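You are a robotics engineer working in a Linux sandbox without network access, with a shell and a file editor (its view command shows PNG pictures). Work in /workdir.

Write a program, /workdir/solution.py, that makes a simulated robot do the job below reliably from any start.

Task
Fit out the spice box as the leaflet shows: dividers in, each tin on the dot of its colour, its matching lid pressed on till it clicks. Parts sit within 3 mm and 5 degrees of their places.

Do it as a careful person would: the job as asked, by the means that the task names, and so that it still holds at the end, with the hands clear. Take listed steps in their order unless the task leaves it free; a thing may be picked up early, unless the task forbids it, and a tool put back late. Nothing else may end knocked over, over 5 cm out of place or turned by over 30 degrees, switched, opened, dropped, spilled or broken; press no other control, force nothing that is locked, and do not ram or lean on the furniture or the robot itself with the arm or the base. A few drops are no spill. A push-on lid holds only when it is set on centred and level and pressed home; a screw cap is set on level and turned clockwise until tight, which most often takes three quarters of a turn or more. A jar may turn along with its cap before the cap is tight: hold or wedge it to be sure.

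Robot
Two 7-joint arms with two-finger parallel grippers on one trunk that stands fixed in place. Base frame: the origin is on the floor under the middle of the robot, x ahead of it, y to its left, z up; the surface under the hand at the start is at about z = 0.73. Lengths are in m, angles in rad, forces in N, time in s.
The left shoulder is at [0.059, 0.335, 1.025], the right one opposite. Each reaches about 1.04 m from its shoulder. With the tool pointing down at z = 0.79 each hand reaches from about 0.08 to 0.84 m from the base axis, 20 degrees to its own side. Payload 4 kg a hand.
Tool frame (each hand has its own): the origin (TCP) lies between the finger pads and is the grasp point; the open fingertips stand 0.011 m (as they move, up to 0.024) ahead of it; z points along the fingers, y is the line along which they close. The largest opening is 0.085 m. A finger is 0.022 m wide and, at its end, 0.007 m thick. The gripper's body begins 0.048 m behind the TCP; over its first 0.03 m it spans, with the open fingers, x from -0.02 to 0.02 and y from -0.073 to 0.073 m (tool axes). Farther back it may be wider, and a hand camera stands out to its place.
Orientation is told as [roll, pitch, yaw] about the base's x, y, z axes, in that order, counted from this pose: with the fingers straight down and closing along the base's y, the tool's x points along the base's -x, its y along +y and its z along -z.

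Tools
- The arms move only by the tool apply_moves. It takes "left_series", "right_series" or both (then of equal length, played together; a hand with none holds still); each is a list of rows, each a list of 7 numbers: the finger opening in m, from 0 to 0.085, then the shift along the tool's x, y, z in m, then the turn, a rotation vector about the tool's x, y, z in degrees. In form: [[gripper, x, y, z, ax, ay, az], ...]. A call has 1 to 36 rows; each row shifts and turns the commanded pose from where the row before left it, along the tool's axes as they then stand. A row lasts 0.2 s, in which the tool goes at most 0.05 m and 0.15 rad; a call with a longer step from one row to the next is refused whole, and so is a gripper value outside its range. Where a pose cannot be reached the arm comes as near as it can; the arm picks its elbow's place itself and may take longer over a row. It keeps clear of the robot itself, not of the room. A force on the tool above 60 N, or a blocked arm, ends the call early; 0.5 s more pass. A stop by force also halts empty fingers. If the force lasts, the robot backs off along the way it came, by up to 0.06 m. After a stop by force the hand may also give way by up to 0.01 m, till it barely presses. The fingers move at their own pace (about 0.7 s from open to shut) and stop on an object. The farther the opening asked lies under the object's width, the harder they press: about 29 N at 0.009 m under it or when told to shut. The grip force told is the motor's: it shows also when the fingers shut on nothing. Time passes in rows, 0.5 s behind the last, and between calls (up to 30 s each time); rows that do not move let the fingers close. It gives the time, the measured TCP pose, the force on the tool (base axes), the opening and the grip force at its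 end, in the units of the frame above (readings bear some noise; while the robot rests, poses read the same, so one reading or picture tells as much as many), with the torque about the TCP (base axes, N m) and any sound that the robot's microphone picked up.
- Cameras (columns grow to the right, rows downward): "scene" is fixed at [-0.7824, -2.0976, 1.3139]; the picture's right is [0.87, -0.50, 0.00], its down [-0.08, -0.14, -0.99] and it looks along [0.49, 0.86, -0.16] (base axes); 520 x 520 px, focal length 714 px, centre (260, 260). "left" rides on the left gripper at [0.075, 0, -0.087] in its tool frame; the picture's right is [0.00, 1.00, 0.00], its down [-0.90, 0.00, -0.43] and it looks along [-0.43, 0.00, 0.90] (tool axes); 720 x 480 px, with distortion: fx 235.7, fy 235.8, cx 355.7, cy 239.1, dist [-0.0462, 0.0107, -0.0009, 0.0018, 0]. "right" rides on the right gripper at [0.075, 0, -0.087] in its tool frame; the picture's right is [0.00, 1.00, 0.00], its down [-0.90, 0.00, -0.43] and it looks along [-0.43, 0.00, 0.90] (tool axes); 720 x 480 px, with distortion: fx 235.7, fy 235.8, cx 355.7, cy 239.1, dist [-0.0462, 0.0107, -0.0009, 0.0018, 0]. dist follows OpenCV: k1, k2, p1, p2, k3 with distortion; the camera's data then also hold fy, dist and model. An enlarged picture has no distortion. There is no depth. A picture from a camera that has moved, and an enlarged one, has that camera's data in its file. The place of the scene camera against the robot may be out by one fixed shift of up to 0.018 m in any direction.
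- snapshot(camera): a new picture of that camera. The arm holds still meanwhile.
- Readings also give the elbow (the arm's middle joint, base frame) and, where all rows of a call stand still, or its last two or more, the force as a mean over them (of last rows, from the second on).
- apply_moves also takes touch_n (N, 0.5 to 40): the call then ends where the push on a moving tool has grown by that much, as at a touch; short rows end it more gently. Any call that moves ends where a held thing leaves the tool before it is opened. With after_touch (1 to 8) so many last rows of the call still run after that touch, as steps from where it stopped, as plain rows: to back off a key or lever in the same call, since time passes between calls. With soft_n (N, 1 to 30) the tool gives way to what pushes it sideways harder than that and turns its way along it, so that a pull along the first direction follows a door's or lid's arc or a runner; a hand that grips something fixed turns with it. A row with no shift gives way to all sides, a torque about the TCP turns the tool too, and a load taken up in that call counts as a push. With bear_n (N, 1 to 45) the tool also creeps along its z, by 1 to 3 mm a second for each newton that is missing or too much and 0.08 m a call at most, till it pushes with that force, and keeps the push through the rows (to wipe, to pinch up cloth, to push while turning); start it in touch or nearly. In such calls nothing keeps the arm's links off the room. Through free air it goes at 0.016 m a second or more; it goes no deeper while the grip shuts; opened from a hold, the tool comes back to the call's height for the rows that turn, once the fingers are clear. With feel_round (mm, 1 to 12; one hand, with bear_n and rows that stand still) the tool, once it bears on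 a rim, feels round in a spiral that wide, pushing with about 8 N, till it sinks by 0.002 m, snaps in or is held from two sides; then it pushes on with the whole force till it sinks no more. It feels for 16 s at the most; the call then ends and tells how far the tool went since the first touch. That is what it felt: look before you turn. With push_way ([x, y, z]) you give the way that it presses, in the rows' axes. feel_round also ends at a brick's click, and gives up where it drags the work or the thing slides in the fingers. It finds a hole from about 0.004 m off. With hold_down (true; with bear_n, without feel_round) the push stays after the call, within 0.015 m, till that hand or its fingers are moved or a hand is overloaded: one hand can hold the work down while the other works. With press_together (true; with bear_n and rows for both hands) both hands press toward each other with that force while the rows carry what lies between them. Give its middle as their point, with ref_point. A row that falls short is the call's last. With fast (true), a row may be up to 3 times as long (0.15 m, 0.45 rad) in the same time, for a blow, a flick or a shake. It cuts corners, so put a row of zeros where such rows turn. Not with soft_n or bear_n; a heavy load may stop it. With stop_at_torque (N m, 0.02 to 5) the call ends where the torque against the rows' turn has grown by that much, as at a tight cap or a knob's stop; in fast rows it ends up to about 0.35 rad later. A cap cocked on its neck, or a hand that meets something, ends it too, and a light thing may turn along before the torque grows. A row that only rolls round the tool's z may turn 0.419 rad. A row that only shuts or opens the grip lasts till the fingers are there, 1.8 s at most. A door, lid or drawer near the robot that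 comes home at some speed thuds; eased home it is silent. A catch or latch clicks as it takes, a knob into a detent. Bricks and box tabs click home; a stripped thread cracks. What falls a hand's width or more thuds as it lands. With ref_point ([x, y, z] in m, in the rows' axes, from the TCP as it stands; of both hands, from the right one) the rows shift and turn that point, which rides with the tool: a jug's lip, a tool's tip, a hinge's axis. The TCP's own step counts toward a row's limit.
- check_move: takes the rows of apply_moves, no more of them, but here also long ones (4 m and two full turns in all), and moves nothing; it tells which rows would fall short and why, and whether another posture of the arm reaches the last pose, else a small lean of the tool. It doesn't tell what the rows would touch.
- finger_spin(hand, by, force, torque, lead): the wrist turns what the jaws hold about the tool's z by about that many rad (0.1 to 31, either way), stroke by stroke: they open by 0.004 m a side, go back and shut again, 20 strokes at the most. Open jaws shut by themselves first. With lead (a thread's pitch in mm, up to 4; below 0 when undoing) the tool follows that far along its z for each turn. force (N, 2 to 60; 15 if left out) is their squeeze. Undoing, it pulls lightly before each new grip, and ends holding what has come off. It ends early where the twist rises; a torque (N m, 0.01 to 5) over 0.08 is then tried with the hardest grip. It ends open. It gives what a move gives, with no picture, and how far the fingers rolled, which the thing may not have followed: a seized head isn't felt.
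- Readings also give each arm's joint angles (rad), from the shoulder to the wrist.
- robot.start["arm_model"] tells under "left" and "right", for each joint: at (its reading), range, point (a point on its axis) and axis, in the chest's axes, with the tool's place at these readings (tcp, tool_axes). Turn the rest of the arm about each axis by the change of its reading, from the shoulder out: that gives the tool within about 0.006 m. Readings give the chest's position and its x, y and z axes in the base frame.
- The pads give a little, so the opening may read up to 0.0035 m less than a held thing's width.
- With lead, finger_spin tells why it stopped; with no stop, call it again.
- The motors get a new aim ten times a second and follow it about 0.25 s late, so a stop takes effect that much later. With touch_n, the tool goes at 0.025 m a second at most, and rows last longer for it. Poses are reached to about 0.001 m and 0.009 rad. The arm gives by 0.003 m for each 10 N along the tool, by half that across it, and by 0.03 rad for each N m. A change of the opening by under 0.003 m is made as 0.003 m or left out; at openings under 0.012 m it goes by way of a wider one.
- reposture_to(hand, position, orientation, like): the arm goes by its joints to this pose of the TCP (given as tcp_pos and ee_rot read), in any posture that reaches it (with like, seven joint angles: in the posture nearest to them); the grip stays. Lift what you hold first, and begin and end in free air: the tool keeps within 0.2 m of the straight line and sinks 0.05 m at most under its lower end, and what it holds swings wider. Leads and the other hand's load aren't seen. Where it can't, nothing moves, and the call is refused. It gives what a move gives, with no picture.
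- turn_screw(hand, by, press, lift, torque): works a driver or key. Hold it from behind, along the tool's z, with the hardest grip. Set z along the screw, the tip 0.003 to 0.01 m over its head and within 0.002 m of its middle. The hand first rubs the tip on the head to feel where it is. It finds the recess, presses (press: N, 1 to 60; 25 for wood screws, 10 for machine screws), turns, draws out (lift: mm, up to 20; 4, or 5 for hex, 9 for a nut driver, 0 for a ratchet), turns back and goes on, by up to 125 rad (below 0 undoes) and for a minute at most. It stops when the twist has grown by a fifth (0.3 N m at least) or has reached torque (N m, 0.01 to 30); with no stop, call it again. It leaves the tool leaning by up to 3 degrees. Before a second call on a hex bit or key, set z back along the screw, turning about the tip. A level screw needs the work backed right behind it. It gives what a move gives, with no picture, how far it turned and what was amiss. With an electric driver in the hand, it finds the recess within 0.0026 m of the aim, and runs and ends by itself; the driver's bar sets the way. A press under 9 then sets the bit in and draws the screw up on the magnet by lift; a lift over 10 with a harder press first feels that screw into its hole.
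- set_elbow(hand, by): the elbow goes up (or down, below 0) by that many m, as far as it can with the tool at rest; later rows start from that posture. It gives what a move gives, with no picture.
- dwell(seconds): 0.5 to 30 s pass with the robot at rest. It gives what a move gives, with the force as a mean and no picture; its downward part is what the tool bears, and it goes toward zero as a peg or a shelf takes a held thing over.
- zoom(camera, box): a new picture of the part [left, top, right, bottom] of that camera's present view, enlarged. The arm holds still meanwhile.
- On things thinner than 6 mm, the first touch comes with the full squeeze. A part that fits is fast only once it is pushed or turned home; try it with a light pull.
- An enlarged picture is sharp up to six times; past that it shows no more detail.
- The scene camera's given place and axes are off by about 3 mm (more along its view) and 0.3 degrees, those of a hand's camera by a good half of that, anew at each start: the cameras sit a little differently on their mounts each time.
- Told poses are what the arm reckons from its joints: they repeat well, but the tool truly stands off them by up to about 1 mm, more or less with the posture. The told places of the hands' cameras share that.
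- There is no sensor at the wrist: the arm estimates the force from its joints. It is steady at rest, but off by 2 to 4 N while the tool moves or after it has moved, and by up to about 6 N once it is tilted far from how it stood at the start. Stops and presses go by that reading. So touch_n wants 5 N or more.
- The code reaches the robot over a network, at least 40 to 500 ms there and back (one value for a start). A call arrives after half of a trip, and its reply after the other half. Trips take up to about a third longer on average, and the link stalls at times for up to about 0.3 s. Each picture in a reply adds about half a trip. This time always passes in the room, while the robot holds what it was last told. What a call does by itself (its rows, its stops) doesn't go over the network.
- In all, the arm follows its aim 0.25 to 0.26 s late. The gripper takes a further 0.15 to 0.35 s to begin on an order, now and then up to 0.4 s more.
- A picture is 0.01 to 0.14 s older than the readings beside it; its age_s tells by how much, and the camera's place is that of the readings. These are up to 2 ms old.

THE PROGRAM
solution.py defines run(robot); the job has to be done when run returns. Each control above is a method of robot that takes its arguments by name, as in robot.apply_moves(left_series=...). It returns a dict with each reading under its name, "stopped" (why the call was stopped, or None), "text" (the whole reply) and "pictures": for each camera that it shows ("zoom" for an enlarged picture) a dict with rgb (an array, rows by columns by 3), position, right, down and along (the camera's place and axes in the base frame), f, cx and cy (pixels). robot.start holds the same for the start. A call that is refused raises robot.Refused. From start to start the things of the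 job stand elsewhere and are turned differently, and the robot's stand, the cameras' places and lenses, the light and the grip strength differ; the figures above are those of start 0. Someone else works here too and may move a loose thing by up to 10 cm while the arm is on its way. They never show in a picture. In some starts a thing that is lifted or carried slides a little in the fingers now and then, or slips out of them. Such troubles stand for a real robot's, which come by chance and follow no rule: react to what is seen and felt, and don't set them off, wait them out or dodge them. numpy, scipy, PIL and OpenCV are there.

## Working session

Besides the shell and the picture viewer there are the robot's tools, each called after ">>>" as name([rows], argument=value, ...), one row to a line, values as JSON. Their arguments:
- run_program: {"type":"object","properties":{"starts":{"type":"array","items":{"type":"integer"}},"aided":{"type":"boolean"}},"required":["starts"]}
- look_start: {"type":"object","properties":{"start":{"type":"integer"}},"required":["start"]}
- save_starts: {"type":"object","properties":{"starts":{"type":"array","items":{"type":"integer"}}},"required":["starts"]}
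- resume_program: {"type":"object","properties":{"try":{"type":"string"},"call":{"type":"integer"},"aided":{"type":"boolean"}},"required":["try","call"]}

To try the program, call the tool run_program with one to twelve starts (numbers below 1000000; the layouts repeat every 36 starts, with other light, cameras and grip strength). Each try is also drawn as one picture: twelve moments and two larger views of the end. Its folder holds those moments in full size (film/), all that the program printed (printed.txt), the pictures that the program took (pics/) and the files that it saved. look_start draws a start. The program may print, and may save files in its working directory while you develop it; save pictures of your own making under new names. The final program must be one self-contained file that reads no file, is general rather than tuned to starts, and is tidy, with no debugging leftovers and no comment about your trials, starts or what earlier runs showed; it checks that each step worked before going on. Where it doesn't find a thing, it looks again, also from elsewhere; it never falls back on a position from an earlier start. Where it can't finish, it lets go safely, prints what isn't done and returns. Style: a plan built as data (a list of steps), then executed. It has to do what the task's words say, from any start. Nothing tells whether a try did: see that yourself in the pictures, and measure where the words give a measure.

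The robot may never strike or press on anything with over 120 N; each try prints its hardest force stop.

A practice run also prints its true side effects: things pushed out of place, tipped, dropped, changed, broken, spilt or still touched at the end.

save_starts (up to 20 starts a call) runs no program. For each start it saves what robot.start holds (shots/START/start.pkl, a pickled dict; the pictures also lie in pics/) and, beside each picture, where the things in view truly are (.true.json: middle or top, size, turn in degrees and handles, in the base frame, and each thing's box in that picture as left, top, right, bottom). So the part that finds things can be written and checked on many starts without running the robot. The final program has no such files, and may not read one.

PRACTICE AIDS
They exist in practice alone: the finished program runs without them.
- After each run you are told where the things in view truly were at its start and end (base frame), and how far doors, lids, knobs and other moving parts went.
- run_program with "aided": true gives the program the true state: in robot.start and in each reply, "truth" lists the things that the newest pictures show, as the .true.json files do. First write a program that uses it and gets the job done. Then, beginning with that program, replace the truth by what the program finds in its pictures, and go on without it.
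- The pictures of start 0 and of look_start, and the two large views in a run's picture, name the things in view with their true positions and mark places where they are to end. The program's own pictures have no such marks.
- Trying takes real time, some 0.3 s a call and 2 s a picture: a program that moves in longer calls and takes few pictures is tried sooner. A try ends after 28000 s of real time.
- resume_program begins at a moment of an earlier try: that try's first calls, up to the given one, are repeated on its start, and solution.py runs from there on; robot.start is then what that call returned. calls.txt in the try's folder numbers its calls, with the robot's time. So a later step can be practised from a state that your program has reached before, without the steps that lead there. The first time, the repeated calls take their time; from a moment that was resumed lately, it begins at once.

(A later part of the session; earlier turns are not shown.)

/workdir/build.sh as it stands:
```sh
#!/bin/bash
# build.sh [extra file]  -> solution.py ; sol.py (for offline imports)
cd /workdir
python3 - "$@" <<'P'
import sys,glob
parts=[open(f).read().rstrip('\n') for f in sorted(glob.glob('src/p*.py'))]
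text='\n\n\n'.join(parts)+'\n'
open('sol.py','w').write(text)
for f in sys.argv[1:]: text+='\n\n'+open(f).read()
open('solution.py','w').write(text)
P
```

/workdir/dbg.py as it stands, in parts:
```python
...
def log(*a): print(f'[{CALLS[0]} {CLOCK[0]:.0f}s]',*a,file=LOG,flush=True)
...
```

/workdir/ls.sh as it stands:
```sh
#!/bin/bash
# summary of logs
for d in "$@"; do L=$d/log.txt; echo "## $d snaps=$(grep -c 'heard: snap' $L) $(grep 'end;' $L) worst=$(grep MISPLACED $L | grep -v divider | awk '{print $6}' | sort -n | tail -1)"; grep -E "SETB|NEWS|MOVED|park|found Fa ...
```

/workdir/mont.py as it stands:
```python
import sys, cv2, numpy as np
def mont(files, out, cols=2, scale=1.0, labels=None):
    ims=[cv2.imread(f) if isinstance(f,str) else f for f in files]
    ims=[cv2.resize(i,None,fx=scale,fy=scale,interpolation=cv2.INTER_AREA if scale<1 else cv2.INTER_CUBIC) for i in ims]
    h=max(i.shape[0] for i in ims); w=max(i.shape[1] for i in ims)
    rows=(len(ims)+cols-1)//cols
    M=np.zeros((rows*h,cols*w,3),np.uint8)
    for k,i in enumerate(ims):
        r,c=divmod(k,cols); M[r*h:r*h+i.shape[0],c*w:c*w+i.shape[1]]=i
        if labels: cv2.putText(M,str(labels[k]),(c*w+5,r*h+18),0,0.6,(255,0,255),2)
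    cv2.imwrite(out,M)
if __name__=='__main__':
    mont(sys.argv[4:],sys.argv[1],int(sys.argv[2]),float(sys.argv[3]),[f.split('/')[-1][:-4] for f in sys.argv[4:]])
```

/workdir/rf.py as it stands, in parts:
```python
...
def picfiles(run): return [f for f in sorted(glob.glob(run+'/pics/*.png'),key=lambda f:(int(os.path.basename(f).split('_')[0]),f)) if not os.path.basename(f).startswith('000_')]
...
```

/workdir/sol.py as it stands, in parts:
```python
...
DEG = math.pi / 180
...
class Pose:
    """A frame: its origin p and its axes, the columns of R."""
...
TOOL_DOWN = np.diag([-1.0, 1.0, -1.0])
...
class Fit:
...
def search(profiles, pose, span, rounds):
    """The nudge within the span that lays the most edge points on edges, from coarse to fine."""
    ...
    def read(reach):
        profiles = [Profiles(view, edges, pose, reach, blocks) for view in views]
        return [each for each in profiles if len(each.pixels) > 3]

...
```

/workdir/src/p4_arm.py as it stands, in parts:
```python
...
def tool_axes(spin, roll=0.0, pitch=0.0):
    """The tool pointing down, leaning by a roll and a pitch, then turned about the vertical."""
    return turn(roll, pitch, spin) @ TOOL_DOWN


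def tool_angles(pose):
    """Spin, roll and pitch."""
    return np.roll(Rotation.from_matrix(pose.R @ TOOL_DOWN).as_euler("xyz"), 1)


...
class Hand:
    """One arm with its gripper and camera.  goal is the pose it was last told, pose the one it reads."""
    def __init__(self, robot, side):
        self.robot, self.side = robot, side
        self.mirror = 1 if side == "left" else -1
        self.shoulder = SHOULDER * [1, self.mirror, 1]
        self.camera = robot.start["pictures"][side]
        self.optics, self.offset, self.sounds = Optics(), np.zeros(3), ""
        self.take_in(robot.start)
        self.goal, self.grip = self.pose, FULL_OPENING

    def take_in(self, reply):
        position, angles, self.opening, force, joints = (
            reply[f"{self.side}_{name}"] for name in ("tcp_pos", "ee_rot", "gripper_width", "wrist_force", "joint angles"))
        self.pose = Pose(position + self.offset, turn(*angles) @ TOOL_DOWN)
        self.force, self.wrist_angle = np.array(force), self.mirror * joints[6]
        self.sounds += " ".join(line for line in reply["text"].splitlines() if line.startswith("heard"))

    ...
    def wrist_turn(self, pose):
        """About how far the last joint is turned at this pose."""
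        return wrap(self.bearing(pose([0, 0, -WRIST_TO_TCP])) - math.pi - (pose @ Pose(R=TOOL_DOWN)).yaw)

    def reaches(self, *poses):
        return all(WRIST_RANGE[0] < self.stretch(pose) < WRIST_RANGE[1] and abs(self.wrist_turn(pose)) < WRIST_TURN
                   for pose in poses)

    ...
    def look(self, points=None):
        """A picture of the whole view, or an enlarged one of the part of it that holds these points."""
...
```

>>> run_program(starts=[0,2,3,4,5,6,7,8], aided=true)

```text
start 0: the program crashed; ended at 445 s after 333 calls; force stops 0; side effects: none; picture: runs/013_start0/film.png
truly, at the start (base frame, m): spice box middle [0.491, 0.35, 0.754], turned 15.0 degrees; long divider middle [0.672, 0.312, 0.754], turned -92.0 degrees; short divider middle [0.715, 0.384, 0.754], turned -92.0 degrees; short divider middle [0.741, 0.59, 0.746], turned -82.0 degrees; short divider middle [0.632, 0.088, 0.746], turned 86.0 degrees; red tin middle [0.568, 0.73, 0.759], turned -144.0 degrees; yellow tin middle [0.466, 0.74, 0.759], turned 131.0 degrees; green tin middle [0.439, 0.493, 0.759], turned -11.0 degrees; blue tin middle [0.665, 0.673, 0.759], turned -39.0 degrees; orange tin middle [0.527, 0.519, 0.759], turned 113.0 degrees; black tin middle [0.313, 0.555, 0.759], turned 39.0 degrees; white tin middle [0.403, 0.588, 0.759], turned 141.0 degrees; purple tin middle [0.636, 0.587, 0.759], turned -28.0 degrees; red lid middle [0.57, 0.08, 0.737], turned -173.0 degrees; yellow lid middle [0.736, 0.101, 0.737], turned -101.0 degrees; green lid middle [0.402, 0.101, 0.737], turned 14.0 degrees
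truly, at the end (base frame, m): spice box middle [0.491, 0.351, 0.754], turned 14.0 degrees; long divider middle [0.491, 0.351, 0.762], turned -166.0 degrees; yellow tin middle [0.456, 0.372, 0.775], turned 86.0 degrees; green tin middle [0.512, 0.387, 0.775], turned -71.0 degrees; blue tin middle [0.569, 0.4, 0.775], turned -130.0 degrees; orange tin middle [0.527, 0.519, 0.759], turned 113.0 degrees; black tin middle [0.313, 0.555, 0.759], turned 39.0 degrees; white tin middle [0.403, 0.588, 0.759], turned 141.0 degrees; purple tin middle [0.636, 0.586, 0.759], turned -26.0 degrees; red lid middle [0.57, 0.08, 0.737], turned -173.0 degrees; yellow lid middle [0.736, 0.101, 0.737], turned -101.0 degrees; green lid middle [0.402, 0.101, 0.737], turned 14.0 degrees; blue lid middle [0.779, -0.012, 0.737], turned 41.0 degrees; orange lid middle [0.467, 0.203, 0.737], turned 152.0 degrees; black lid middle [0.555, -0.096, 0.737], turned 48.0 degrees; white lid middle [0.694, -0.115, 0.737], turned 113.0 degrees
short divider: the short divider does not go into its place
purple tin: stopped in row 2 (left hand): the held thing left the tool; the commanded pose is now the measured one
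Traceback (most recent call last):
  File "solution.py", line 1412, in run
    try: JOB[0]=Job(Spy(robot)); JOB[0].run()
                                 ~~~~~~~~~~^^
  File "solution.py", line 1330, in run
    if not self.carry_out(step):
           ~~~~~~~~~~~~~~^^^^^^
  File "solution.py", line 1305, in carry_out
    self.survey()
    ~~~~~~~~~~~^^
  File "solution.py", line 1375, in g
    try: r=f(self,*a,**k)
           ~^^^^^^^^^^^^^
  File "solution.py", line 1080, in survey
    if table.find(views, self.load and self.load.thing):
       ~~~~~~~~~~^^^^^^^^^^^^^^^^^^^^^^^^^^^^^^^^^^^^^^
  File "solution.py", line 1375, in g
    try: r=f(self,*a,**k)
           ~^^^^^^^^^^^^^
  File "solution.py", line 955, in find
    self.loose += find_dividers(views, kind, len(self.missing(kind, load)), self.things())
                  ~~~~~~~~~~~~~^^^^^^^^^^^^^^^^^^^^^^^^^^^^^^^^^^^^^^^^^^^^^^^^^^^^^^^^^^^
  File "solution.py", line 667, in find_dividers
    if len(found) == count and found[-1][0] > SURE_MERIT:
                               ~~~~~^^^^
IndexError: list index out of range

start 2: the program crashed; ended at 401 s after 294 calls; force stops 0; side effects: none; picture: runs/013_start2/film.png
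truly, at the start (base frame, m): spice box middle [0.498, 0.295, 0.754], turned 173.0 degrees; long divider middle [0.674, 0.347, 0.754], turned -89.0 degrees; short divider middle [0.742, 0.584, 0.746], turned -58.0 degrees; short divider middle [0.535, 0.459, 0.746], turned 153.0 degrees; short divider middle [0.754, 0.349, 0.754], turned -89.0 degrees; red tin middle [0.63, 0.738, 0.759], turned -112.0 degrees; yellow tin middle [0.627, 0.584, 0.759], turned 39.0 degrees; green tin middle [0.325, 0.564, 0.759], turned 124.0 degrees; blue tin middle [0.488, 0.549, 0.759], turned -160.0 degrees; orange tin middle [0.405, 0.571, 0.759], turned 63.0 degrees; black tin middle [0.519, 0.712, 0.759], turned 94.0 degrees; white tin middle [0.423, 0.449, 0.759], turned -54.0 degrees; purple tin middle [0.72, 0.68, 0.759], turned -174.0 degrees; red lid middle [0.58, -0.09, 0.737], turned 89.0 degrees; yellow lid middle [0.506, 0.166, 0.737], turned -91.0 degrees; green lid middle [0.405, 0.158, 0.737], turned -56.0 degrees
truly, at the end (base frame, m): spice box middle [0.498, 0.295, 0.754], turned 173.0 degrees; red tin middle [0.58, 0.255, 0.775], turned -134.0 degrees; yellow tin middle [0.523, 0.263, 0.775], turned 17.0 degrees; green tin middle [0.467, 0.271, 0.775], turned 87.0 degrees; orange tin middle [0.405, 0.571, 0.759], turned 63.0 degrees; black tin middle [0.519, 0.712, 0.759], turned 94.0 degrees; white tin middle [0.474, 0.329, 0.775], turned -32.0 degrees; red lid middle [0.58, -0.09, 0.737], turned 89.0 degrees; yellow lid middle [0.506, 0.166, 0.737], turned -91.0 degrees; green lid middle [0.405, 0.158, 0.737], turned -56.0 degrees; blue lid middle [0.694, 0.123, 0.737], turned -109.0 degrees; orange lid middle [0.755, -0.067, 0.737], turned -24.0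 degrees; black lid middle [0.562, -0.004, 0.737], turned 44.0 degrees; white lid middle [0.659, 0.032, 0.737], turned 13.0 degrees; purple lid middle [0.555, 0.084, 0.737], turned 28.0 degrees; wooden piston middle [0.716, -0.18, 0.742], turned -90.0 degrees
black tin: the fingers met something on their way down
Traceback (most recent call last):
  File "solution.py", line 1412, in run
    try: JOB[0]=Job(Spy(robot)); JOB[0].run()
                                 ~~~~~~~~~~^^
  File "solution.py", line 1330, in run
    if not self.carry_out(step):
           ~~~~~~~~~~~~~~^^^^^^
  File "solution.py", line 1305, in carry_out
    self.survey()
    ~~~~~~~~~~~^^
  File "solution.py", line 1375, in g
    try: r=f(self,*a,**k)
           ~^^^^^^^^^^^^^
  File "solution.py", line 1080, in survey
    if table.find(views, self.load and self.load.thing):
       ~~~~~~~~~~^^^^^^^^^^^^^^^^^^^^^^^^^^^^^^^^^^^^^^
  File "solution.py", line 1375, in g
    try: r=f(self,*a,**k)
           ~^^^^^^^^^^^^^
  File "solution.py", line 955, in find
    self.loose += find_dividers(views, kind, len(self.missing(kind, load)), self.things())
                  ~~~~~~~~~~~~~^^^^^^^^^^^^^^^^^^^^^^^^^^^^^^^^^^^^^^^^^^^^^^^^^^^^^^^^^^^
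  File "solution.py", line 667, in find_dividers
    if len(found) == count and found[-1][0] > SURE_MERIT:
                               ~~~~~^^^^
IndexError: list index out of range

start 3: the program crashed; ended at 808 s after 566 calls; force stops 0; side effects: none; picture: runs/013_start3/film.png
truly, at the start (base frame, m): spice box middle [0.455, 0.351, 0.754], turned -91.0 degrees; long divider middle [0.681, 0.3, 0.754], turned -90.0 degrees; short divider middle [0.596, 0.239, 0.746], turned -109.0 degrees; short divider middle [0.527, 0.149, 0.746], turned 95.0 degrees; short divider middle [0.761, 0.3, 0.754], turned -90.0 degrees; red tin middle [0.64, 0.739, 0.759], turned 72.0 degrees; yellow tin middle [0.728, 0.652, 0.759], turned -135.0 degrees; green tin middle [0.406, 0.52, 0.759], turned -73.0 degrees; blue tin middle [0.687, 0.476, 0.759], turned 10.0 degrees; orange tin middle [0.567, 0.476, 0.759], turned -157.0 degrees; black tin middle [0.491, 0.613, 0.759], turned -82.0 degrees; white tin middle [0.62, 0.349, 0.759], turned 2.0 degrees; purple tin middle [0.388, 0.707, 0.759], turned -173.0 degrees; red lid middle [0.562, -0.065, 0.737], turned -60.0 degrees; yellow lid middle [0.616, 0.044, 0.737], turned -22.0 degrees; green lid middle [0.583, 0.13, 0.737], turned -116.0 degrees
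truly, at the end (base frame, m): spice box middle [0.455, 0.351, 0.754], turned -91.0 degrees; long divider middle [0.455, 0.351, 0.762], turned -91.0 degrees; short divider middle [0.456, 0.409, 0.762], turned 179.0 degrees; short divider middle [0.455, 0.351, 0.762], turned 179.0 degrees; short divider middle [0.453, 0.293, 0.762], turned -1.0 degrees; red tin middle [0.486, 0.438, 0.775], turned 111.0 degrees; yellow tin middle [0.484, 0.379, 0.775], turned -91.0 degrees; green tin middle [0.483, 0.321, 0.775], turned -44.0 degrees; blue tin middle [0.482, 0.263, 0.775], turned 69.0 degrees; orange tin middle [0.428, 0.439, 0.775], turned 142.0 degrees; black tin middle [0.427, 0.381, 0.775], turned -158.0 degrees; white tin middle [0.426, 0.323, 0.775], turned -39.0 degrees; purple tin middle [0.424, 0.264, 0.775], turned -174.0 degrees; red lid middle [0.486, 0.438, 0.801], turned 29.0 degrees; yellow lid middle [0.484, 0.379, 0.801], turned -38.0 degrees; green lid middle [0.483, 0.321, 0.801], turned -57.0 degrees
orange lid: the fingers did not close on the orange lid
Traceback (most recent call last):
  File "solution.py", line 1412, in run
    try: JOB[0]=Job(Spy(robot)); JOB[0].run()
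                                 ~~~~~~~~~~^^
  File "solution.py", line 1330, in run
    if not self.carry_out(step):
           ~~~~~~~~~~~~~~^^^^^^
  File "solution.py", line 1305, in carry_out
    self.survey()
    ~~~~~~~~~~~^^
  File "solution.py", line 1375, in g
    try: r=f(self,*a,**k)
           ~^^^^^^^^^^^^^
  File "solution.py", line 1080, in survey
    if table.find(views, self.load and self.load.thing):
       ~~~~~~~~~~^^^^^^^^^^^^^^^^^^^^^^^^^^^^^^^^^^^^^^
  File "solution.py", line 1375, in g
    try: r=f(self,*a,**k)
           ~^^^^^^^^^^^^^
  File "solution.py", line 955, in find
    self.loose += find_dividers(views, kind, len(self.missing(kind, load)), self.things())
                  ~~~~~~~~~~~~~^^^^^^^^^^^^^^^^^^^^^^^^^^^^^^^^^^^^^^^^^^^^^^^^^^^^^^^^^^^
  File "solution.py", line 667, in find_dividers
    if len(found) == count and found[-1][0] > SURE_MERIT:
                               ~~~~~^^^^
IndexError: list index out of range

start 4: the program ran to its end; ended at 847 s after 585 calls; force stops 0; side effects: none; picture: runs/013_start4/film.png
truly, at the start (base frame, m): spice box middle [0.561, 0.35, 0.754], turned -90.0 degrees; long divider middle [0.667, 0.359, 0.754], turned -92.0 degrees; short divider middle [0.75, 0.671, 0.746], turned 6.0 degrees; short divider middle [0.728, 0.094, 0.746], turned -95.0 degrees; short divider middle [0.746, 0.355, 0.754], turned -92.0 degrees; red tin middle [0.539, 0.627, 0.759], turned -61.0 degrees; yellow tin middle [0.638, 0.6, 0.759], turned -32.0 degrees; green tin middle [0.422, 0.406, 0.759], turned 33.0 degrees; blue tin middle [0.526, 0.696, 0.759], turned 1.0 degrees; orange tin middle [0.641, 0.736, 0.759], turned 133.0 degrees; black tin middle [0.414,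 0.504, 0.759], turned 20.0 degrees; white tin middle [0.432, 0.735, 0.759], turned 95.0 degrees; purple tin middle [0.544, 0.544, 0.759], turned 76.0 degrees; red lid middle [0.554, 0.034, 0.737], turned 38.0 degrees; yellow lid middle [0.309, 0.184, 0.737], turned -119.0 degrees; green lid middle [0.58, 0.121, 0.737], turned 41.0 degrees
truly, at the end (base frame, m): spice box middle [0.561, 0.35, 0.754], turned -90.0 degrees; long divider middle [0.561, 0.35, 0.762], turned -90.0 degrees; short divider middle [0.561, 0.35, 0.762], turned -180.0 degrees; short divider middle [0.561, 0.408, 0.762], turned 180.0 degrees; red tin middle [0.591, 0.438, 0.775], turned -15.0 degrees; yellow tin middle [0.59, 0.381, 0.775], turned 13.0 degrees; orange tin middle [0.532, 0.437, 0.775], turned 58.0 degrees; black tin middle [0.531, 0.381, 0.775], turned -54.0 degrees; white tin middle [0.532, 0.321, 0.775], turned 95.0 degrees; red lid middle [0.591, 0.438, 0.801], turned 23.0 degrees; yellow lid middle [0.59, 0.381, 0.801], turned -44.0 degrees; orange lid middle [0.532, 0.437, 0.801], turned -22.0 degrees; black lid middle [0.531, 0.381, 0.801], turned -7.0 degrees; white lid middle [0.532, 0.321, 0.801], turned -12.0 degrees; noodle press base middle [0.568, -0.47, 0.818], turned -90.0 degrees; noodle bowl middle [0.531, -0.255, 0.744], turned -90.0 degrees

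start 5: the program ran to its end; ended at 259 s after 181 calls; force stops 0; side effects: none; picture: runs/013_start5/film.png
truly, at the start (base frame, m): spice box middle [0.567, 0.293, 0.754], turned -90.0 degrees; long divider middle [0.669, 0.331, 0.754], turned -90.0 degrees; short divider middle [0.613, 0.605, 0.746], turned 68.0 degrees; short divider middle [0.456, 0.064, 0.746], turned -8.0 degrees; short divider middle [0.749, 0.331, 0.754], turned -90.0 degrees; red tin middle [0.55, 0.473, 0.759], turned 91.0 degrees; yellow tin middle [0.644, 0.776, 0.759], turned 163.0 degrees; green tin middle [0.379, 0.45, 0.759], turned -159.0 degrees; blue tin middle [0.449, 0.415, 0.759], turned -159.0 degrees; orange tin middle [0.806, 0.638, 0.759], turned -166.0 degrees; black tin middle [0.736, 0.548, 0.759], turned 45.0 degrees; white tin middle [0.476, 0.701, 0.759], turned -42.0 degrees; purple tin middle [0.538, 0.61, 0.759], turned 108.0 degrees; red lid middle [0.425, 0.283, 0.737], turned -124.0 degrees; yellow lid middle [0.711, 0.095, 0.737], turned 94.0 degrees; green lid middle [0.474, 0.122, 0.737], turned -15.0 degrees
truly, at the end (base frame, m): spice box middle [0.567, 0.293, 0.754], turned -90.0 degrees; long divider middle [0.669, 0.331, 0.754], turned -90.0 degrees; short divider middle [0.456, 0.064, 0.746], turned -8.0 degrees; short divider middle [0.749, 0.331, 0.754], turned -90.0 degrees; red tin middle [0.55, 0.473, 0.759], turned 91.0 degrees; green tin middle [0.379, 0.45, 0.759], turned -159.0 degrees; blue tin middle [0.449, 0.415, 0.759], turned -159.0 degrees; orange tin middle [0.806, 0.638, 0.759], turned -166.0 degrees; black tin middle [0.736, 0.548, 0.759], turned 45.0 degrees; white tin middle [0.476,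 0.701, 0.759], turned -42.0 degrees; purple tin middle [0.538, 0.61, 0.759], turned 108.0 degrees; red lid middle [0.425, 0.283, 0.737], turned -124.0 degrees; yellow lid middle [0.711, 0.095, 0.737], turned 94.0 degrees; green lid middle [0.474, 0.122, 0.737], turned -15.0 degrees; blue lid middle [0.348, -0.125, 0.737], turned 138.0 degrees; orange lid middle [0.761, -0.03, 0.737], turned 144.0 degrees
long divider: the box is nowhere in sight
long divider: the long divider is nowhere in sight
long divider: the box is nowhere in sight
long divider: the long divider is nowhere in sight
long divider: the box is nowhere in sight
long divider: the long divider is nowhere in sight
Not done: long divider, short divider, short divider, short divider, blue tin, green tin, yellow tin, red tin, purple tin, white tin, black tin, orange tin, blue lid, green lid, yellow lid, red lid, purple lid, white lid, black lid, orange lid

start 6: the program ran to its end; ended at 715 s after 557 calls; force stops 0; side effects: none; picture: runs/013_start6/film.png
truly, at the start (base frame, m): spice box middle [0.577, 0.306, 0.754], turned -92.0 degrees; long divider middle [0.681, 0.3, 0.754], turned -90.0 degrees; short divider middle [0.721, 0.374, 0.754], turned -90.0 degrees; short divider middle [0.721, 0.226, 0.754], turned -90.0 degrees; short divider middle [0.752, 0.057, 0.746], turned 114.0 degrees; red tin middle [0.497, 0.504, 0.759], turned -99.0 degrees; yellow tin middle [0.353, 0.557, 0.759], turned -50.0 degrees; green tin middle [0.541, 0.723, 0.759], turned -83.0 degrees; blue tin middle [0.768, 0.574, 0.759], turned -11.0 degrees; orange tin middle [0.45, 0.608, 0.759], turned -119.0 degrees; black tin middle [0.416, 0.741, 0.759], turned 169.0 degrees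; white tin middle [0.679, 0.486, 0.759], turned 170.0 degrees; purple tin middle [0.585, 0.554, 0.759], turned 125.0 degrees; red lid middle [0.669, 0.032, 0.737], turned -26.0 degrees; yellow lid middle [0.428, 0.206, 0.737], turned -101.0 degrees; green lid middle [0.651, 0.115, 0.737], turned 134.0 degrees
truly, at the end (base frame, m): spice box middle [0.577, 0.306, 0.754], turned -92.0 degrees; long divider middle [0.577, 0.307, 0.762], turned -92.0 degrees; short divider middle [0.579, 0.364, 0.762], turned 178.0 degrees; short divider middle [0.577, 0.306, 0.762], turned -2.0 degrees; red tin middle [0.608, 0.393, 0.775], turned -26.0 degrees; yellow tin middle [0.607, 0.335, 0.775], turned -21.0 degrees; blue tin middle [0.604, 0.218, 0.775], turned 32.0 degrees; orange tin middle [0.552, 0.394, 0.775], turned 165.0 degrees; black tin middle [0.549, 0.336, 0.775], turned 77.0 degrees; white tin middle [0.548, 0.279, 0.775], turned -162.0 degrees; purple tin middle [0.547, 0.22, 0.775], turned 109.0 degrees; red lid middle [0.608, 0.393, 0.801], turned -43.0 degrees; yellow lid middle [0.607, 0.335, 0.801], turned -42.0 degrees; green lid middle [0.605, 0.277, 0.802], turned -167.0 degrees; blue lid middle [0.604, 0.218, 0.801], turned -150.0 degrees; orange lid middle [0.552, 0.394, 0.801], turned 168.0 degrees

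start 7: the program ran to its end; ended at 535 s after 448 calls; force stops 0; side effects: sb cross1 is still touched; picture: runs/013_start7/film.png
truly, at the start (base frame, m): spice box middle [0.485, 0.278, 0.754], turned -15.0 degrees; long divider middle [0.781, 0.3, 0.754], turned -90.0 degrees; short divider middle [0.884, 0.627, 0.746], turned 9.0 degrees; short divider middle [0.68, 0.114, 0.746], turned -93.0 degrees; short divider middle [0.706, 0.254, 0.746], turned 109.0 degrees; red tin middle [0.488, 0.431, 0.759], turned 54.0 degrees; yellow tin middle [0.668, 0.411, 0.759], turned 28.0 degrees; green tin middle [0.608, 0.485, 0.759], turned -30.0 degrees; blue tin middle [0.652, 0.559, 0.759], turned 145.0 degrees; orange tin middle [0.752, 0.619, 0.759], turned 49.0 degrees; black tin middle [0.79, 0.699, 0.759], turned 35.0 degrees; white tin middle [0.739, 0.498, 0.759], turned -129.0 degrees; purple tin middle [0.429, 0.588, 0.759], turned -96.0 degrees; red lid middle [0.418, 0.053, 0.737], turned 160.0 degrees; yellow lid middle [0.761, 0.113, 0.737], turned 46.0 degrees; green lid middle [0.75, -0.085, 0.737], turned 84.0 degrees
truly, at the end (base frame, m): spice box middle [0.487, 0.286, 0.754], turned -15.0 degrees; long divider middle [0.487, 0.286, 0.762], turned -15.0 degrees; short divider middle [0.884, 0.627, 0.746], turned 9.0 degrees; short divider middle [0.488, 0.287, 0.859], turned -105.0 degrees; short divider middle [0.431, 0.301, 0.762], turned 75.0 degrees; red tin middle [0.488, 0.431, 0.759], turned 54.0 degrees; green tin middle [0.608, 0.485, 0.759], turned -30.0 degrees; blue tin middle [0.652, 0.559, 0.759], turned 145.0 degrees; orange tin middle [0.752, 0.619, 0.759], turned 49.0 degrees; purple tin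 middle [0.429, 0.588, 0.759], turned -96.0 degrees; red lid middle [0.418, 0.053, 0.737], turned 160.0 degrees; green lid middle [0.75, -0.085, 0.737], turned 84.0 degrees; orange lid middle [0.503, 0.086, 0.737], turned -100.0 degrees; black lid middle [0.671, -0.05, 0.737], turned -62.0 degrees; white lid middle [0.814, 0.026, 0.737], turned -30.0 degrees; purple lid middle [0.484, -0.071, 0.737], turned 88.0 degrees
long divider: the long divider does not go into its place
short divider: the short divider does not go into its place
short divider: the short divider does not go into its place
short divider: the short divider does not go into its place
short divider: the short divider does not go into its place
short divider: the short divider does not go into its place
short divider: the short divider does not go into its place
Not done: short divider, short divider, blue tin, green tin, yellow tin, red tin, purple tin, white tin, black tin, orange tin, blue lid, green lid, yellow lid, red lid, purple lid, white lid, black lid, orange lid

start 8: the program ran to its end; ended at 373 s after 369 calls; force stops 0; side effects: sb cross0 is still touched; picture: runs/013_start8/film.png
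truly, at the start (base frame, m): spice box middle [0.561, 0.4, 0.754], turned -90.0 degrees; long divider middle [0.681, 0.4, 0.754], turned -90.0 degrees; short divider middle [0.606, 0.591, 0.746], turned 32.0 degrees; short divider middle [0.721, 0.326, 0.754], turned -90.0 degrees; short divider middle [0.761, 0.4, 0.754], turned -90.0 degrees; red tin middle [0.337, 0.767, 0.759], turned 83.0 degrees; yellow tin middle [0.827, 0.676, 0.759], turned 116.0 degrees; green tin middle [0.641, 0.673, 0.759], turned -14.0 degrees; blue tin middle [0.546, 0.743, 0.759], turned -80.0 degrees; orange tin middle [0.459, 0.573, 0.759], turned -30.0 degrees; black tin middle [0.396, 0.433, 0.759], turned 8.0 degrees; white tin middle [0.371, 0.694, 0.759], turned -83.0 degrees; purple tin middle [0.74, 0.619, 0.759], turned 67.0 degrees; red lid middle [0.532, 0.151, 0.737], turned -60.0 degrees; yellow lid middle [0.571, 0.231, 0.737], turned 168.0 degrees; green lid middle [0.739, 0.019, 0.737], turned -97.0 degrees
truly, at the end (base frame, m): spice box middle [0.56, 0.401, 0.754], turned -90.0 degrees; long divider middle [0.56, 0.401, 0.762], turned -90.0 degrees; short divider middle [0.561, 0.401, 0.848], turned -1.0 degrees; short divider middle [0.561, 0.459, 0.762], turned 0.0 degrees; short divider middle [0.761, 0.4, 0.754], turned -90.0 degrees; red tin middle [0.337, 0.767, 0.759], turned 83.0 degrees; yellow tin middle [0.827, 0.676, 0.759], turned 116.0 degrees; green tin middle [0.641, 0.673, 0.759], turned -14.0 degrees; blue tin middle [0.546, 0.743, 0.759], turned -80.0 degrees; orange tin middle [0.459, 0.573, 0.759], turned -30.0 degrees; black tin middle [0.396, 0.433, 0.759], turned 8.0 degrees; white tin middle [0.371, 0.694, 0.759], turned -83.0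 degrees; purple tin middle [0.74, 0.619, 0.759], turned 67.0 degrees; red lid middle [0.532, 0.151, 0.737], turned -60.0 degrees; yellow lid middle [0.571, 0.231, 0.737], turned 168.0 degrees; green lid middle [0.739, 0.019, 0.737], turned -97.0 degrees
short divider: the short divider does not go into its place
short divider: the short divider does not go into its place
short divider: the short divider does not go into its place
short divider: the short divider does not go into its place
short divider: the short divider does not go into its place
short divider: the short divider does not go into its place
Not done: short divider, short divider, blue tin, green tin, yellow tin, red tin, purple tin, white tin, black tin, orange tin, blue lid, green lid, yellow lid, red lid, purple lid, white lid, black lid, orange lid
```

```bash
cd /workdir; N=6 W=170 ./ls.sh runs/013_start*; cat > slides.py <<'E'
import sys,re
import numpy as np
for d in sys.argv[1:]:
    cur=None; base=None; out=[]
    for l in open(d+'/log.txt'):
        if '== ' in l: cur=l.split('== ')[1].strip()
        if ' grip ' in l: base=None
        m=re.search(r'^\[(\d+).*TRUE held (.*) off\(tool\) \[(.*)\] tilt (\d+)/(\S+) yaw',l)
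        if m:
            v=np.array(m[3].split(),float); t=float(m[4])-float(m[5])
            if base is None: base=(v,t); continue
            if np.linalg.norm(v-base[0])>1.8 or abs(t-base[1])>1.2: out.append(f'{m[1]}:{m[2]} d={np.round(v-base[0],1)} tilt {m[4]}/{m[5]}'); base=(v,t)
    print(d,len(out)); print('\n'.join('   '+o for o in out[:8]))
E
python3 slides.py runs/013_start*
```

```text
## runs/013_start0 snaps=0 [333 445s] end; real 290 pics 102 worst=0.84
[122 173s] SETBACK Setback the short divider does not go into its place
[302 408s]    NEWS apply_moves ['stopped in row 2 (left hand): the held thing left the tool; the commanded pose is now the measured one']
[302 408s] SETBACK Setback stopped in row 2 (left hand): the held thing left the tool; the commanded pose is now the measured one
## runs/013_start2 snaps=0 [294 401s] end; real 260 pics 95 worst=1.05
[263 365s] SETBACK Lost the fingers met something on their way down
## runs/013_start3 snaps=7 [566 808s] end; real 457 pics 152 worst=1.04
[534 764s] SETBACK Lost the fingers did not close on the orange lid
## runs/013_start4 snaps=8 [585 847s] end; real 482 pics 145 worst=2.42
[395 578s]       TRUE MOVED green tin [0.59, 0.322, 0.775]->[0.59, 0.324, 0.775] tilt 0 yaw 92.0->92.0
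## runs/013_start5 snaps=0 [181 259s] end; real 155 pics 90 worst=
[61 87s] SETBACK Setback the box is nowhere in sight
[61 87s] SETBACK Lost the long divider is nowhere in sight
[121 173s] SETBACK Setback the box is nowhere in sight
[121 173s] SETBACK Lost the long divider is nowhere in sight
[181 259s] SETBACK Setback the box is nowhere in sight
[181 259s] SETBACK Lost the long divider is nowhere in sight
## runs/013_start6 snaps=8 [557 714s] end; real 444 pics 142 worst=1.44
## runs/013_start7 snaps=0 [448 535s] end; real 383 pics 126 worst=
[98 140s] SETBACK Setback the long divider does not go into its place
[223 285s] SETBACK Setback the short divider does not go into its place
[266 334s] SETBACK Setback the short divider does not go into its place
[310 383s] SETBACK Setback the short divider does not go into its place
[350 427s] SETBACK Setback the short divider does not go into its place
[396 476s] SETBACK Setback the short divider does not go into its place
## runs/013_start8 snaps=0 [369 374s] end; real 295 pics 105 worst=
[141 178s] SETBACK Setback the short divider does not go into its place
[186 218s] SETBACK Setback the short divider does not go into its place
[226 251s] SETBACK Setback the short divider does not go into its place
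[273 291s] SETBACK Setback the short divider does not go into its place
[324 335s] SETBACK Setback the short divider does not go into its place
[369 374s] SETBACK Setback the short divider does not go into its place
runs/013_start0 1
   199:short divider d=[-0.1 -0.   2. ] tilt 3/0.0
runs/013_start2 0

runs/013_start3 8
   112:short divider d=[ 1.3 -0.9  1.7] tilt 3/0.3
   221:red tin d=[ 1.2  0.3 -1.4] tilt 0/0.0
   224:red tin d=[-0.  -0.5  2.7] tilt 0/0.1
   241:purple tin d=[-0.2  0.  -2.1] tilt 0/0.2
   244:purple tin d=[-0.8  0.1  2.2] tilt 0/0.2
   265:white tin d=[-1.   1.4 -0.8] tilt 0/0.1
   286:black tin d=[-1.8  1.   0.2] tilt 0/0.5
   415:red lid d=[ 1.4 -1.   1.2] tilt 0/0.1
runs/013_start4 4
   299:black tin d=[-0.7 -1.   1.6] tilt 0/0.3
   302:black tin d=[ 0.7  0.4 -1.8] tilt 0/0.3
   321:orange tin d=[ 0.8 -0.8 -1.6] tilt 0/0.1
   324:orange tin d=[-1.3  2.4  2.1] tilt 0/0.3
runs/013_start5 0

runs/013_start6 4
   123:short divider d=[ 0.3  2.8 -0.9] tilt 0/0.2
   159:blue tin d=[-0.9 -1.7 -0.1] tilt 0/0.2
   221:red tin d=[-0.7 -1.9  0.5] tilt 0/0.3
   263:white tin d=[ 0.3 -1.  -1.5] tilt 1/0.3
runs/013_start7 11
   54:long divider d=[-1.   2.1 -0. ] tilt 0/0.0
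   61:long divider d=[-0.1 -0.9 -0.5] tilt 6/0.1
   78:long divider d=[ 3.2 -0.1 -0.2] tilt 1/0.0
   89:long divider d=[0.1 0.6 0.3] tilt 6/0.0
   92:long divider d=[-2.5 -0.1  1.2] tilt 1/0.0
   99:long divider d=[-0.2 -0.6  0.3] tilt 5/0.0
   118:long divider d=[-0.5 -0.6 -0.1] tilt 8/0.0
   121:long divider d=[ 2.3  0.9 -2.2] tilt 2/0.0
runs/013_start8 5
   75:short divider d=[ 1.9 -0.6 -0.2] tilt 0/0.0
   110:short divider d=[ 0.5 -0.2  1.3] tilt 3/0.1
   168:short divider d=[-3.7 -0.3  8.2] tilt 13/0.0
   274:short divider d=[1.3 0.4 1.2] tilt 15/0.0
   283:short divider d=[-0.2 -0.5  2.4] tilt 17/0.0
```

```bash
cd /workdir && f(){ grep -v cand runs/013_start$1/log.txt | awk -F'[][ ]' -v a=$2 -v b=$3 '$2>=a && $2<=b' | cut -c1-150; }; echo S7; f 7 40 80 | grep -v "genexpr" ; echo S0; f 0 292 303
```

```text
S7
[40 55s]    choice 12 cost 30.2 at [778.89 300.06 777.39] ang [90.15 -6.    0.  ] open 24
[42 75s]    fit sight long pic19 d=[0.02 0.3  0.  ] r=[ 0.    0.   -0.19] sup=0.90 top=0.95 even=0.79 n=168
[44 77s]    settle n=1 err=0.40 dz=-0.4
[45 80s]    lower 60 touched=False went=60.3 drift=[0.2 0.5] F=[0.4 0.2 2.3] w=24.0/24.0
[46 82s]    grip -4 -> 8.0
[47 82s]       TRUE held long divider off(tool) [ 0.08 -0.96  0.18] tilt 5/5.9 yaw -90.0/90.0
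[47 82s]    fit learn_load long pic20 d=[-0.6  -0.13  1.39] r=[ 0.    0.16 -0.04] sup=0.79 top=1.00 even=0.81 n=81
[50 85s]       TRUE held long divider off(tool) [ 0.29 -0.   -0.61] tilt 5/5.9 yaw -90.0/89.9
[51 85s]    choice 1 cost 0.4 at [484.61 278.32 784.82] ang [164.7   -0.01  -0.17] open 16
[53 90s]       TRUE held long divider off(tool) [0.19 0.7  0.45] tilt 0/0.1 yaw -16.0/164.2
[53 90s]    fit sight box pic22 d=[0.21 0.3  0.  ] r=[ 0.  0. -0.] sup=1.00 top=1.00 even=1.00 n=300
[54 90s]       TRUE held long divider off(tool) [-0.9   1.18  0.16] tilt 0/0.0 yaw -16.0/164.2
[57 94s]    settle n=2 err=0.29 dz=-0.2
[58 97s]    lower 40 touched=True went=17.2 drift=[0.9 0. ] F=[ 2.8 -1.8  1.9] w=8.0/0.0
[61 100s]       TRUE held long divider off(tool) [-1.04  0.26 -0.34] tilt 6/0.1 yaw -15.0/164.9
[62 100s]    choice 1 cost 0.0 at [484.89 278.56 784.82] ang [164.7   -0.01  -0.17] open 16
[64 101s]       TRUE held long divider off(tool) [-0.8   0.46 -0.26] tilt 6/0.4 yaw -15.0/164.9
[64 101s]    fit sight box pic25 d=[-0.4  -0.02  0.  ] r=[0.   0.   0.02] sup=1.00 top=1.00 even=1.00 n=301
[65 101s]       TRUE held long divider off(tool) [-0.61  0.37 -0.37] tilt 6/0.2 yaw -15.0/164.7
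[71 109s]    settle n=5 err=0.35 dz=0.3
[72 112s]    lower 40 touched=True went=20.7 drift=[-0.3  0.6] F=[ 0.3 -0.7  3. ] w=8.0/0.0
[75 115s]       TRUE held long divider off(tool) [-0.79  0.89 -0.28] tilt 7/0.4 yaw -15.0/165.0
[76 115s]    choice 1 cost 0.0 at [483.94 279.07 785.21] ang [164.72  -0.     7.65] open 16
[78 117s]       TRUE held long divider off(tool) [ 2.21  0.13 -0.59] tilt 1/0.0 yaw -15.0/164.9
[78 117s]    fit sight box pic28 d=[-0.15  0.11  0.  ] r=[ 0.    0.   -0.02] sup=1.00 top=1.00 even=1.00 n=279
[79 117s]       TRUE held long divider off(tool) [ 2.33  0.33 -0.34] tilt 1/0.0 yaw -15.0/164.8
S0
[292 393s]    choice 42 cost 0.0 at [636.58 586.51 790.43] ang [-150.    0.    0.] open 58
[294 396s]    fit sight tin pic85 d=[ 0.15 -0.26  0.  ] r=[0. 0. 0.] sup=0.98 top=0.97 even=0.99 n=184
[297 400s]    settle n=2 err=0.30 dz=-0.5
[298 403s]    lower 60 touched=False went=59.8 drift=[ 0.1 -0.1] F=[-1.3 -0.3  2.1] w=58.5/58.0
[299 405s]    grip 30 -> 41.1
[300 405s]       TRUE held purple tin off(tool) [ 0.11  0.06 -0.  ] tilt 0/0.0 yaw -28.0/-149.9
[300 405s]    fit learn_load tin pic86 d=[ 0.46  0.18 -0.15] r=[ 0.   -0.05  0.  ] sup=0.97 top=0.97 even=0.98 n=192
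[302 408s]    NEWS apply_moves ['stopped in row 2 (left hand): the held thing left the tool; the commanded pose is now the measured one']
[302 408s] SETBACK Setback stopped in row 2 (left hand): the held thing left the tool; the commanded pose is now the measured one
[303 410s]    grip 50 -> 50.4
[303 410s] survey from pic 87
```

```bash
cd /workdir && python3 rf.py runs/013_start7 view/a.png 20 22 23:0 24:0; grep -E "pic2[0-4] " runs/013_start7/log.txt | cut -c1-140; sed -n 298,304p runs/013_start0/calls.txt | cut -c1-200
```

```text
[47 82s]    fit learn_load long pic20 d=[-0.6  -0.13  1.39] r=[ 0.    0.16 -0.04] sup=0.79 top=1.00 even=0.81 n=81
[50 85s]    fit <genexpr> long pic21 d=[ 0.02  0.   -0.04] r=[ 0.    0.13 -0.  ] sup=0.80 top=1.00 even=0.82 n=81
[50 85s]    fit <genexpr> long pic21 d=[-0.13  0.08  0.14] r=[-0.    0.29 -0.  ] sup=0.80 top=1.00 even=0.82 n=81
[53 90s]    fit sight box pic22 d=[0.21 0.3  0.  ] r=[ 0.  0. -0.] sup=1.00 top=1.00 even=1.00 n=300
[54 90s]    fit <genexpr> long pic23 d=[-0.05  0.   -0.01] r=[-0.   -0.07  0.  ] sup=0.69 top=0.89 even=0.71 n=81
[54 90s]    fit <genexpr> long pic23 d=[ 0.92  0.27 -1.04] r=[-0.   -0.32  0.  ] sup=0.70 top=0.94 even=0.73 n=81
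[61 100s]    fit <genexpr> long pic24 d=[-0.34  0.   -0.07] r=[-0.   -0.35  0.  ] sup=0.52 top=0.75 even=0.54 n=81
[61 100s]    fit <genexpr> long pic24 d=[ 1.72  0.3  -0.52] r=[ 0.   -6.94  0.  ] sup=0.66 top=0.95 even=0.77 n=91
298 403.3 s apply_moves
299 405.2 s apply_moves
300 405.3 s zoom
301 406.9 s apply_moves
302 408.1 s apply_moves
303 410.2 s apply_moves
304 413.3 s apply_moves
```

View /workdir/view/a.png

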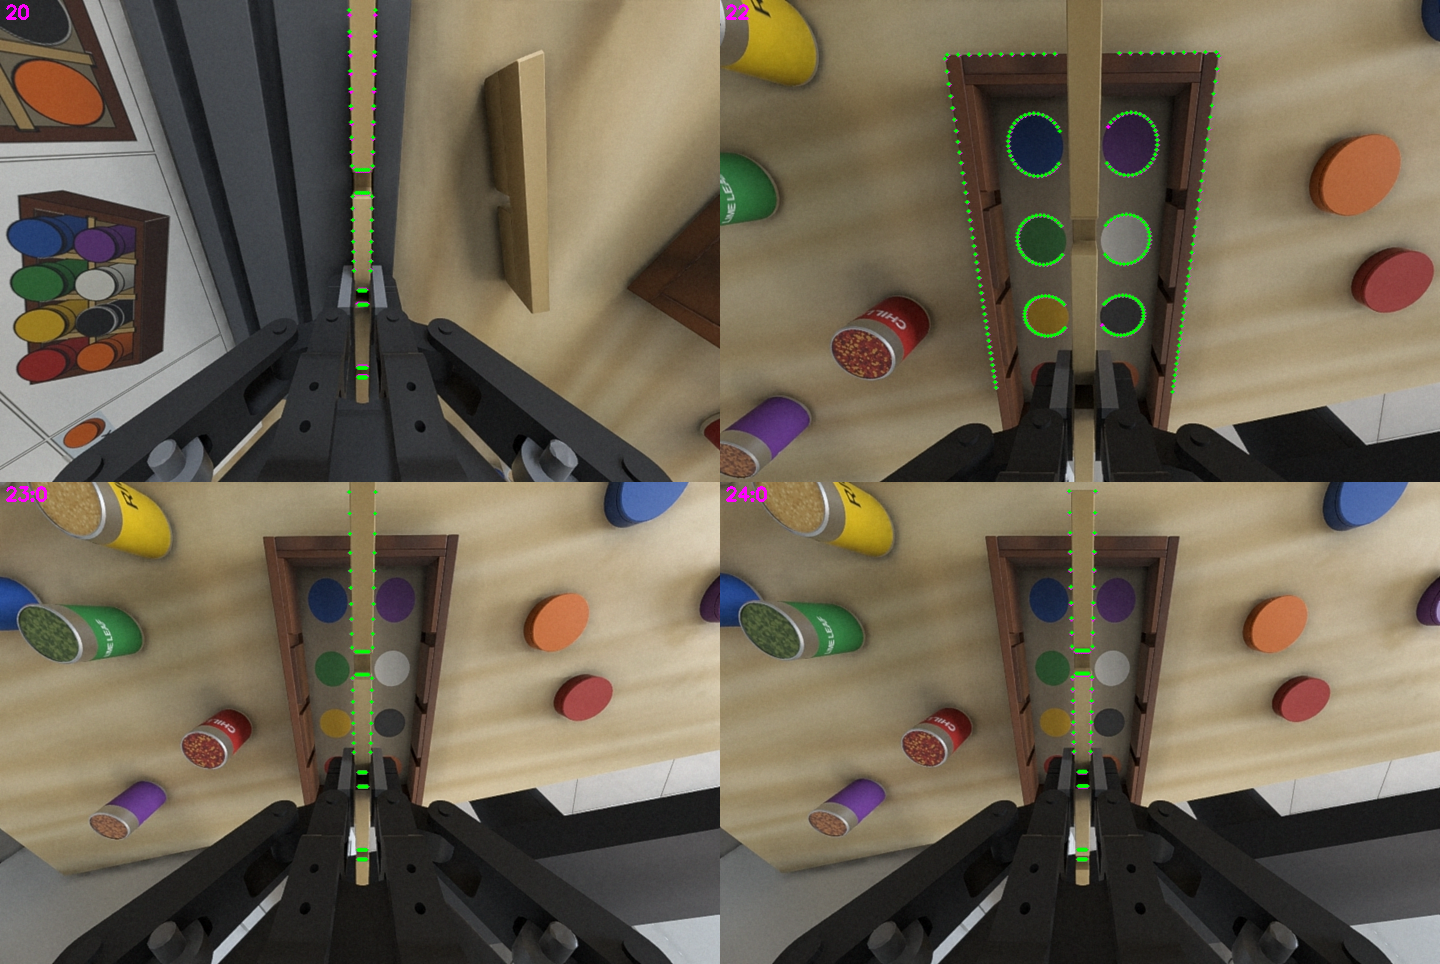

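```bash
cd /workdir && python3 - <<'E'
p='src/p4_arm.py'; s=open(p).read()
s=s.replace('self.camera = robot.start["pictures"][side]','self.camera = robot.snapshot(camera=side)["pictures"][side]')
open(p,'w').write(s)
E
cat > x3.py <<'E'
def run(robot):
    np.set_printoptions(precision=2,suppress=True)
    L,R=Hand(robot,'left'),Hand(robot,'right')
    print(L.pose.p*1000,tool_angles(L.pose)/DEG,L.force)
    # right camera looks at the far (-x) end of the box
    aim=np.array([0.372,0.308,0.775])
    ax=tool_axes(-200*DEG+360*DEG,0,0)
    for eye in ([0.33,0.08,0.93],):
        eye=np.array(eye); al=(aim-eye)/np.linalg.norm(aim-eye)
        P=Pose([0.33,0.02,0.93],tool_axes(90*DEG,0,-10*DEG))
        print(R.reaches(P),R.wrist_turn(P))
        print(robot.reposture_to(hand='right',position=P.p.tolist(),orientation=Rotation.from_matrix(P.R@TOOL_DOWN).as_euler('xyz').tolist())['text'][:200])
        r=robot.dwell(seconds=0.5); R.take_in(r)
        R.look(); R.look(aim+np.array([[.04,.04,.03],[-.04,-.04,-.03],[.04,-.04,0],[-.04,.04,0]]))
    L.look()
E
./build.sh x3.py
```

```text
(no output)
```

>>> resume_program(try="013_start7", call=58)

```text
start 7: the program ran to its end; ended at 112 s after 7 calls; force stops 0; side effects: sb long is still touched; picture: runs/014_start7/film.png
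truly, at the start (base frame, m): spice box middle [0.485, 0.278, 0.754], turned -15.0 degrees; long divider middle [0.781, 0.3, 0.754], turned -90.0 degrees; short divider middle [0.884, 0.627, 0.746], turned 9.0 degrees; short divider middle [0.68, 0.114, 0.746], turned -93.0 degrees; short divider middle [0.706, 0.254, 0.746], turned 109.0 degrees; red tin middle [0.488, 0.431, 0.759], turned 54.0 degrees; yellow tin middle [0.668, 0.411, 0.759], turned 28.0 degrees; green tin middle [0.608, 0.485, 0.759], turned -30.0 degrees; blue tin middle [0.652, 0.559, 0.759], turned 145.0 degrees; orange tin middle [0.752, 0.619, 0.759], turned 49.0 degrees; black tin middle [0.79, 0.699, 0.759], turned 35.0 degrees; white tin middle [0.739, 0.498, 0.759], turned -129.0 degrees; purple tin middle [0.429, 0.588, 0.759], turned -96.0 degrees; red lid middle [0.418, 0.053, 0.737], turned 160.0 degrees; yellow lid middle [0.761, 0.113, 0.737], turned 46.0 degrees; green lid middle [0.75, -0.085, 0.737], turned 84.0 degrees
truly, at the end (base frame, m): spice box middle [0.485, 0.278, 0.754], turned -15.0 degrees; long divider middle [0.484, 0.279, 0.781], turned -15.0 degrees; short divider middle [0.884, 0.627, 0.746], turned 9.0 degrees; short divider middle [0.68, 0.114, 0.746], turned -93.0 degrees; short divider middle [0.706, 0.254, 0.746], turned 109.0 degrees; red tin middle [0.488, 0.431, 0.759], turned 54.0 degrees; yellow tin middle [0.668, 0.411, 0.759], turned 28.0 degrees; green tin middle [0.608, 0.485, 0.759], turned -30.0 degrees; blue tin middle [0.652, 0.559, 0.759], turned 145.0 degrees; orange tin middle [0.752, 0.619, 0.759], turned 49.0 degrees; black tin middle [0.79, 0.699, 0.759], turned 35.0 degrees; white tin middle [0.739, 0.498, 0.759], turned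 -129.0 degrees; purple tin middle [0.429, 0.588, 0.759], turned -96.0 degrees; red lid middle [0.418, 0.053, 0.737], turned 160.0 degrees; yellow lid middle [0.761, 0.113, 0.737], turned 46.0 degrees; green lid middle [0.75, -0.085, 0.737], turned 84.0 degrees
[486.1 278.3 804.2] [164.9    0.11  -0.29] [ 2.8 -1.8  1.9]
True 2.4025288374184877
clock: 110.1
left_tcp_pos: [0.4851, 0.2787, 0.8043]
left_ee_rot: [0.002, -0.005, 2.876]
left_wrist_force: [0.1, -1.5, 1.0]
left_wrist_torque: [0.27, 0.17, -0.05]
left_gripper_width: 0.008
left_grasp_f
```

```bash
cd /workdir && ls runs/014_start7/pics; python3 mont.py view/a.png 2 1.0 $(ls runs/014_start7/pics/*right.png | tail -1) $(ls runs/014_start7/pics/*zoom.png | tail -1)
```

```text
072_left.json
072_left.png
073_right.json
073_right.png
077_right.json
077_right.png
078_zoom.json
078_zoom.png
079_left.json
079_left.png
```

View /workdir/view/a.png

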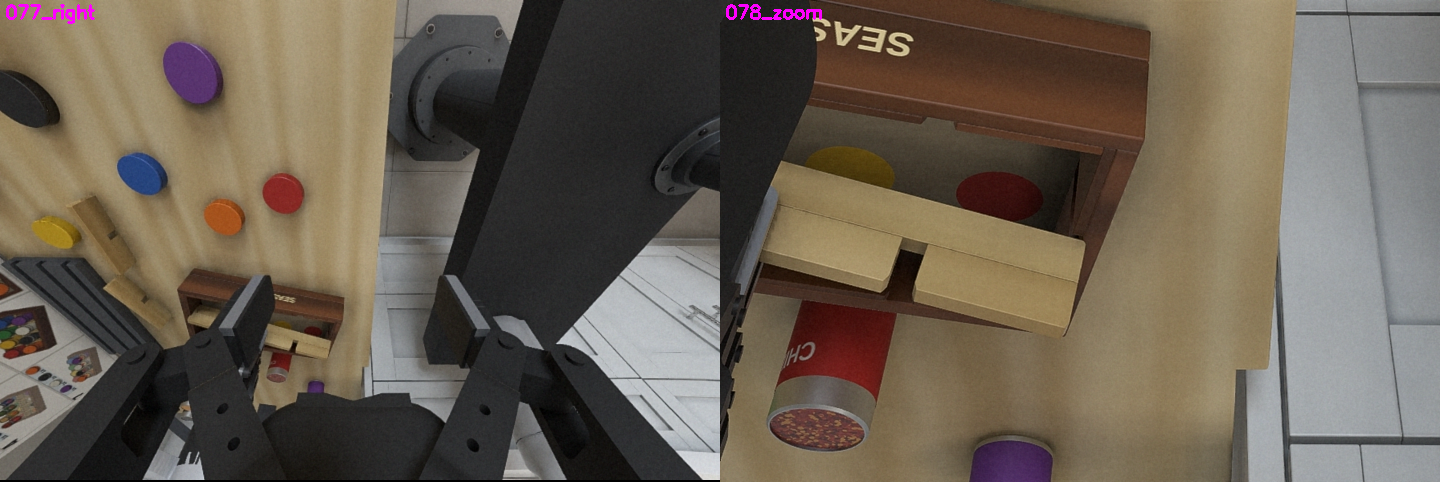

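```bash
cd /workdir && python3 - <<'E'
import cv2
a=cv2.imread('runs/014_start7/pics/078_zoom.png')[130:330,260:460]
a=cv2.resize(cv2.rotate(a,cv2.ROTATE_180),None,fx=3,fy=3,interpolation=cv2.INTER_CUBIC); a=cv2.convertScaleAbs(a,alpha=1.6)
b=cv2.imread('runs/013_start7/pics/'+sorted(__import__('os').listdir('runs/013_start7/pics'))[0]) 
import rf
f=rf.picfiles('runs/013_start7')
b=cv2.imread(f[18]); b=cv2.convertScaleAbs(b,alpha=1.7)
from mont import mont
mont([a,b],'view/a.png',2,1.0)
E
```

```text
(no output)
```

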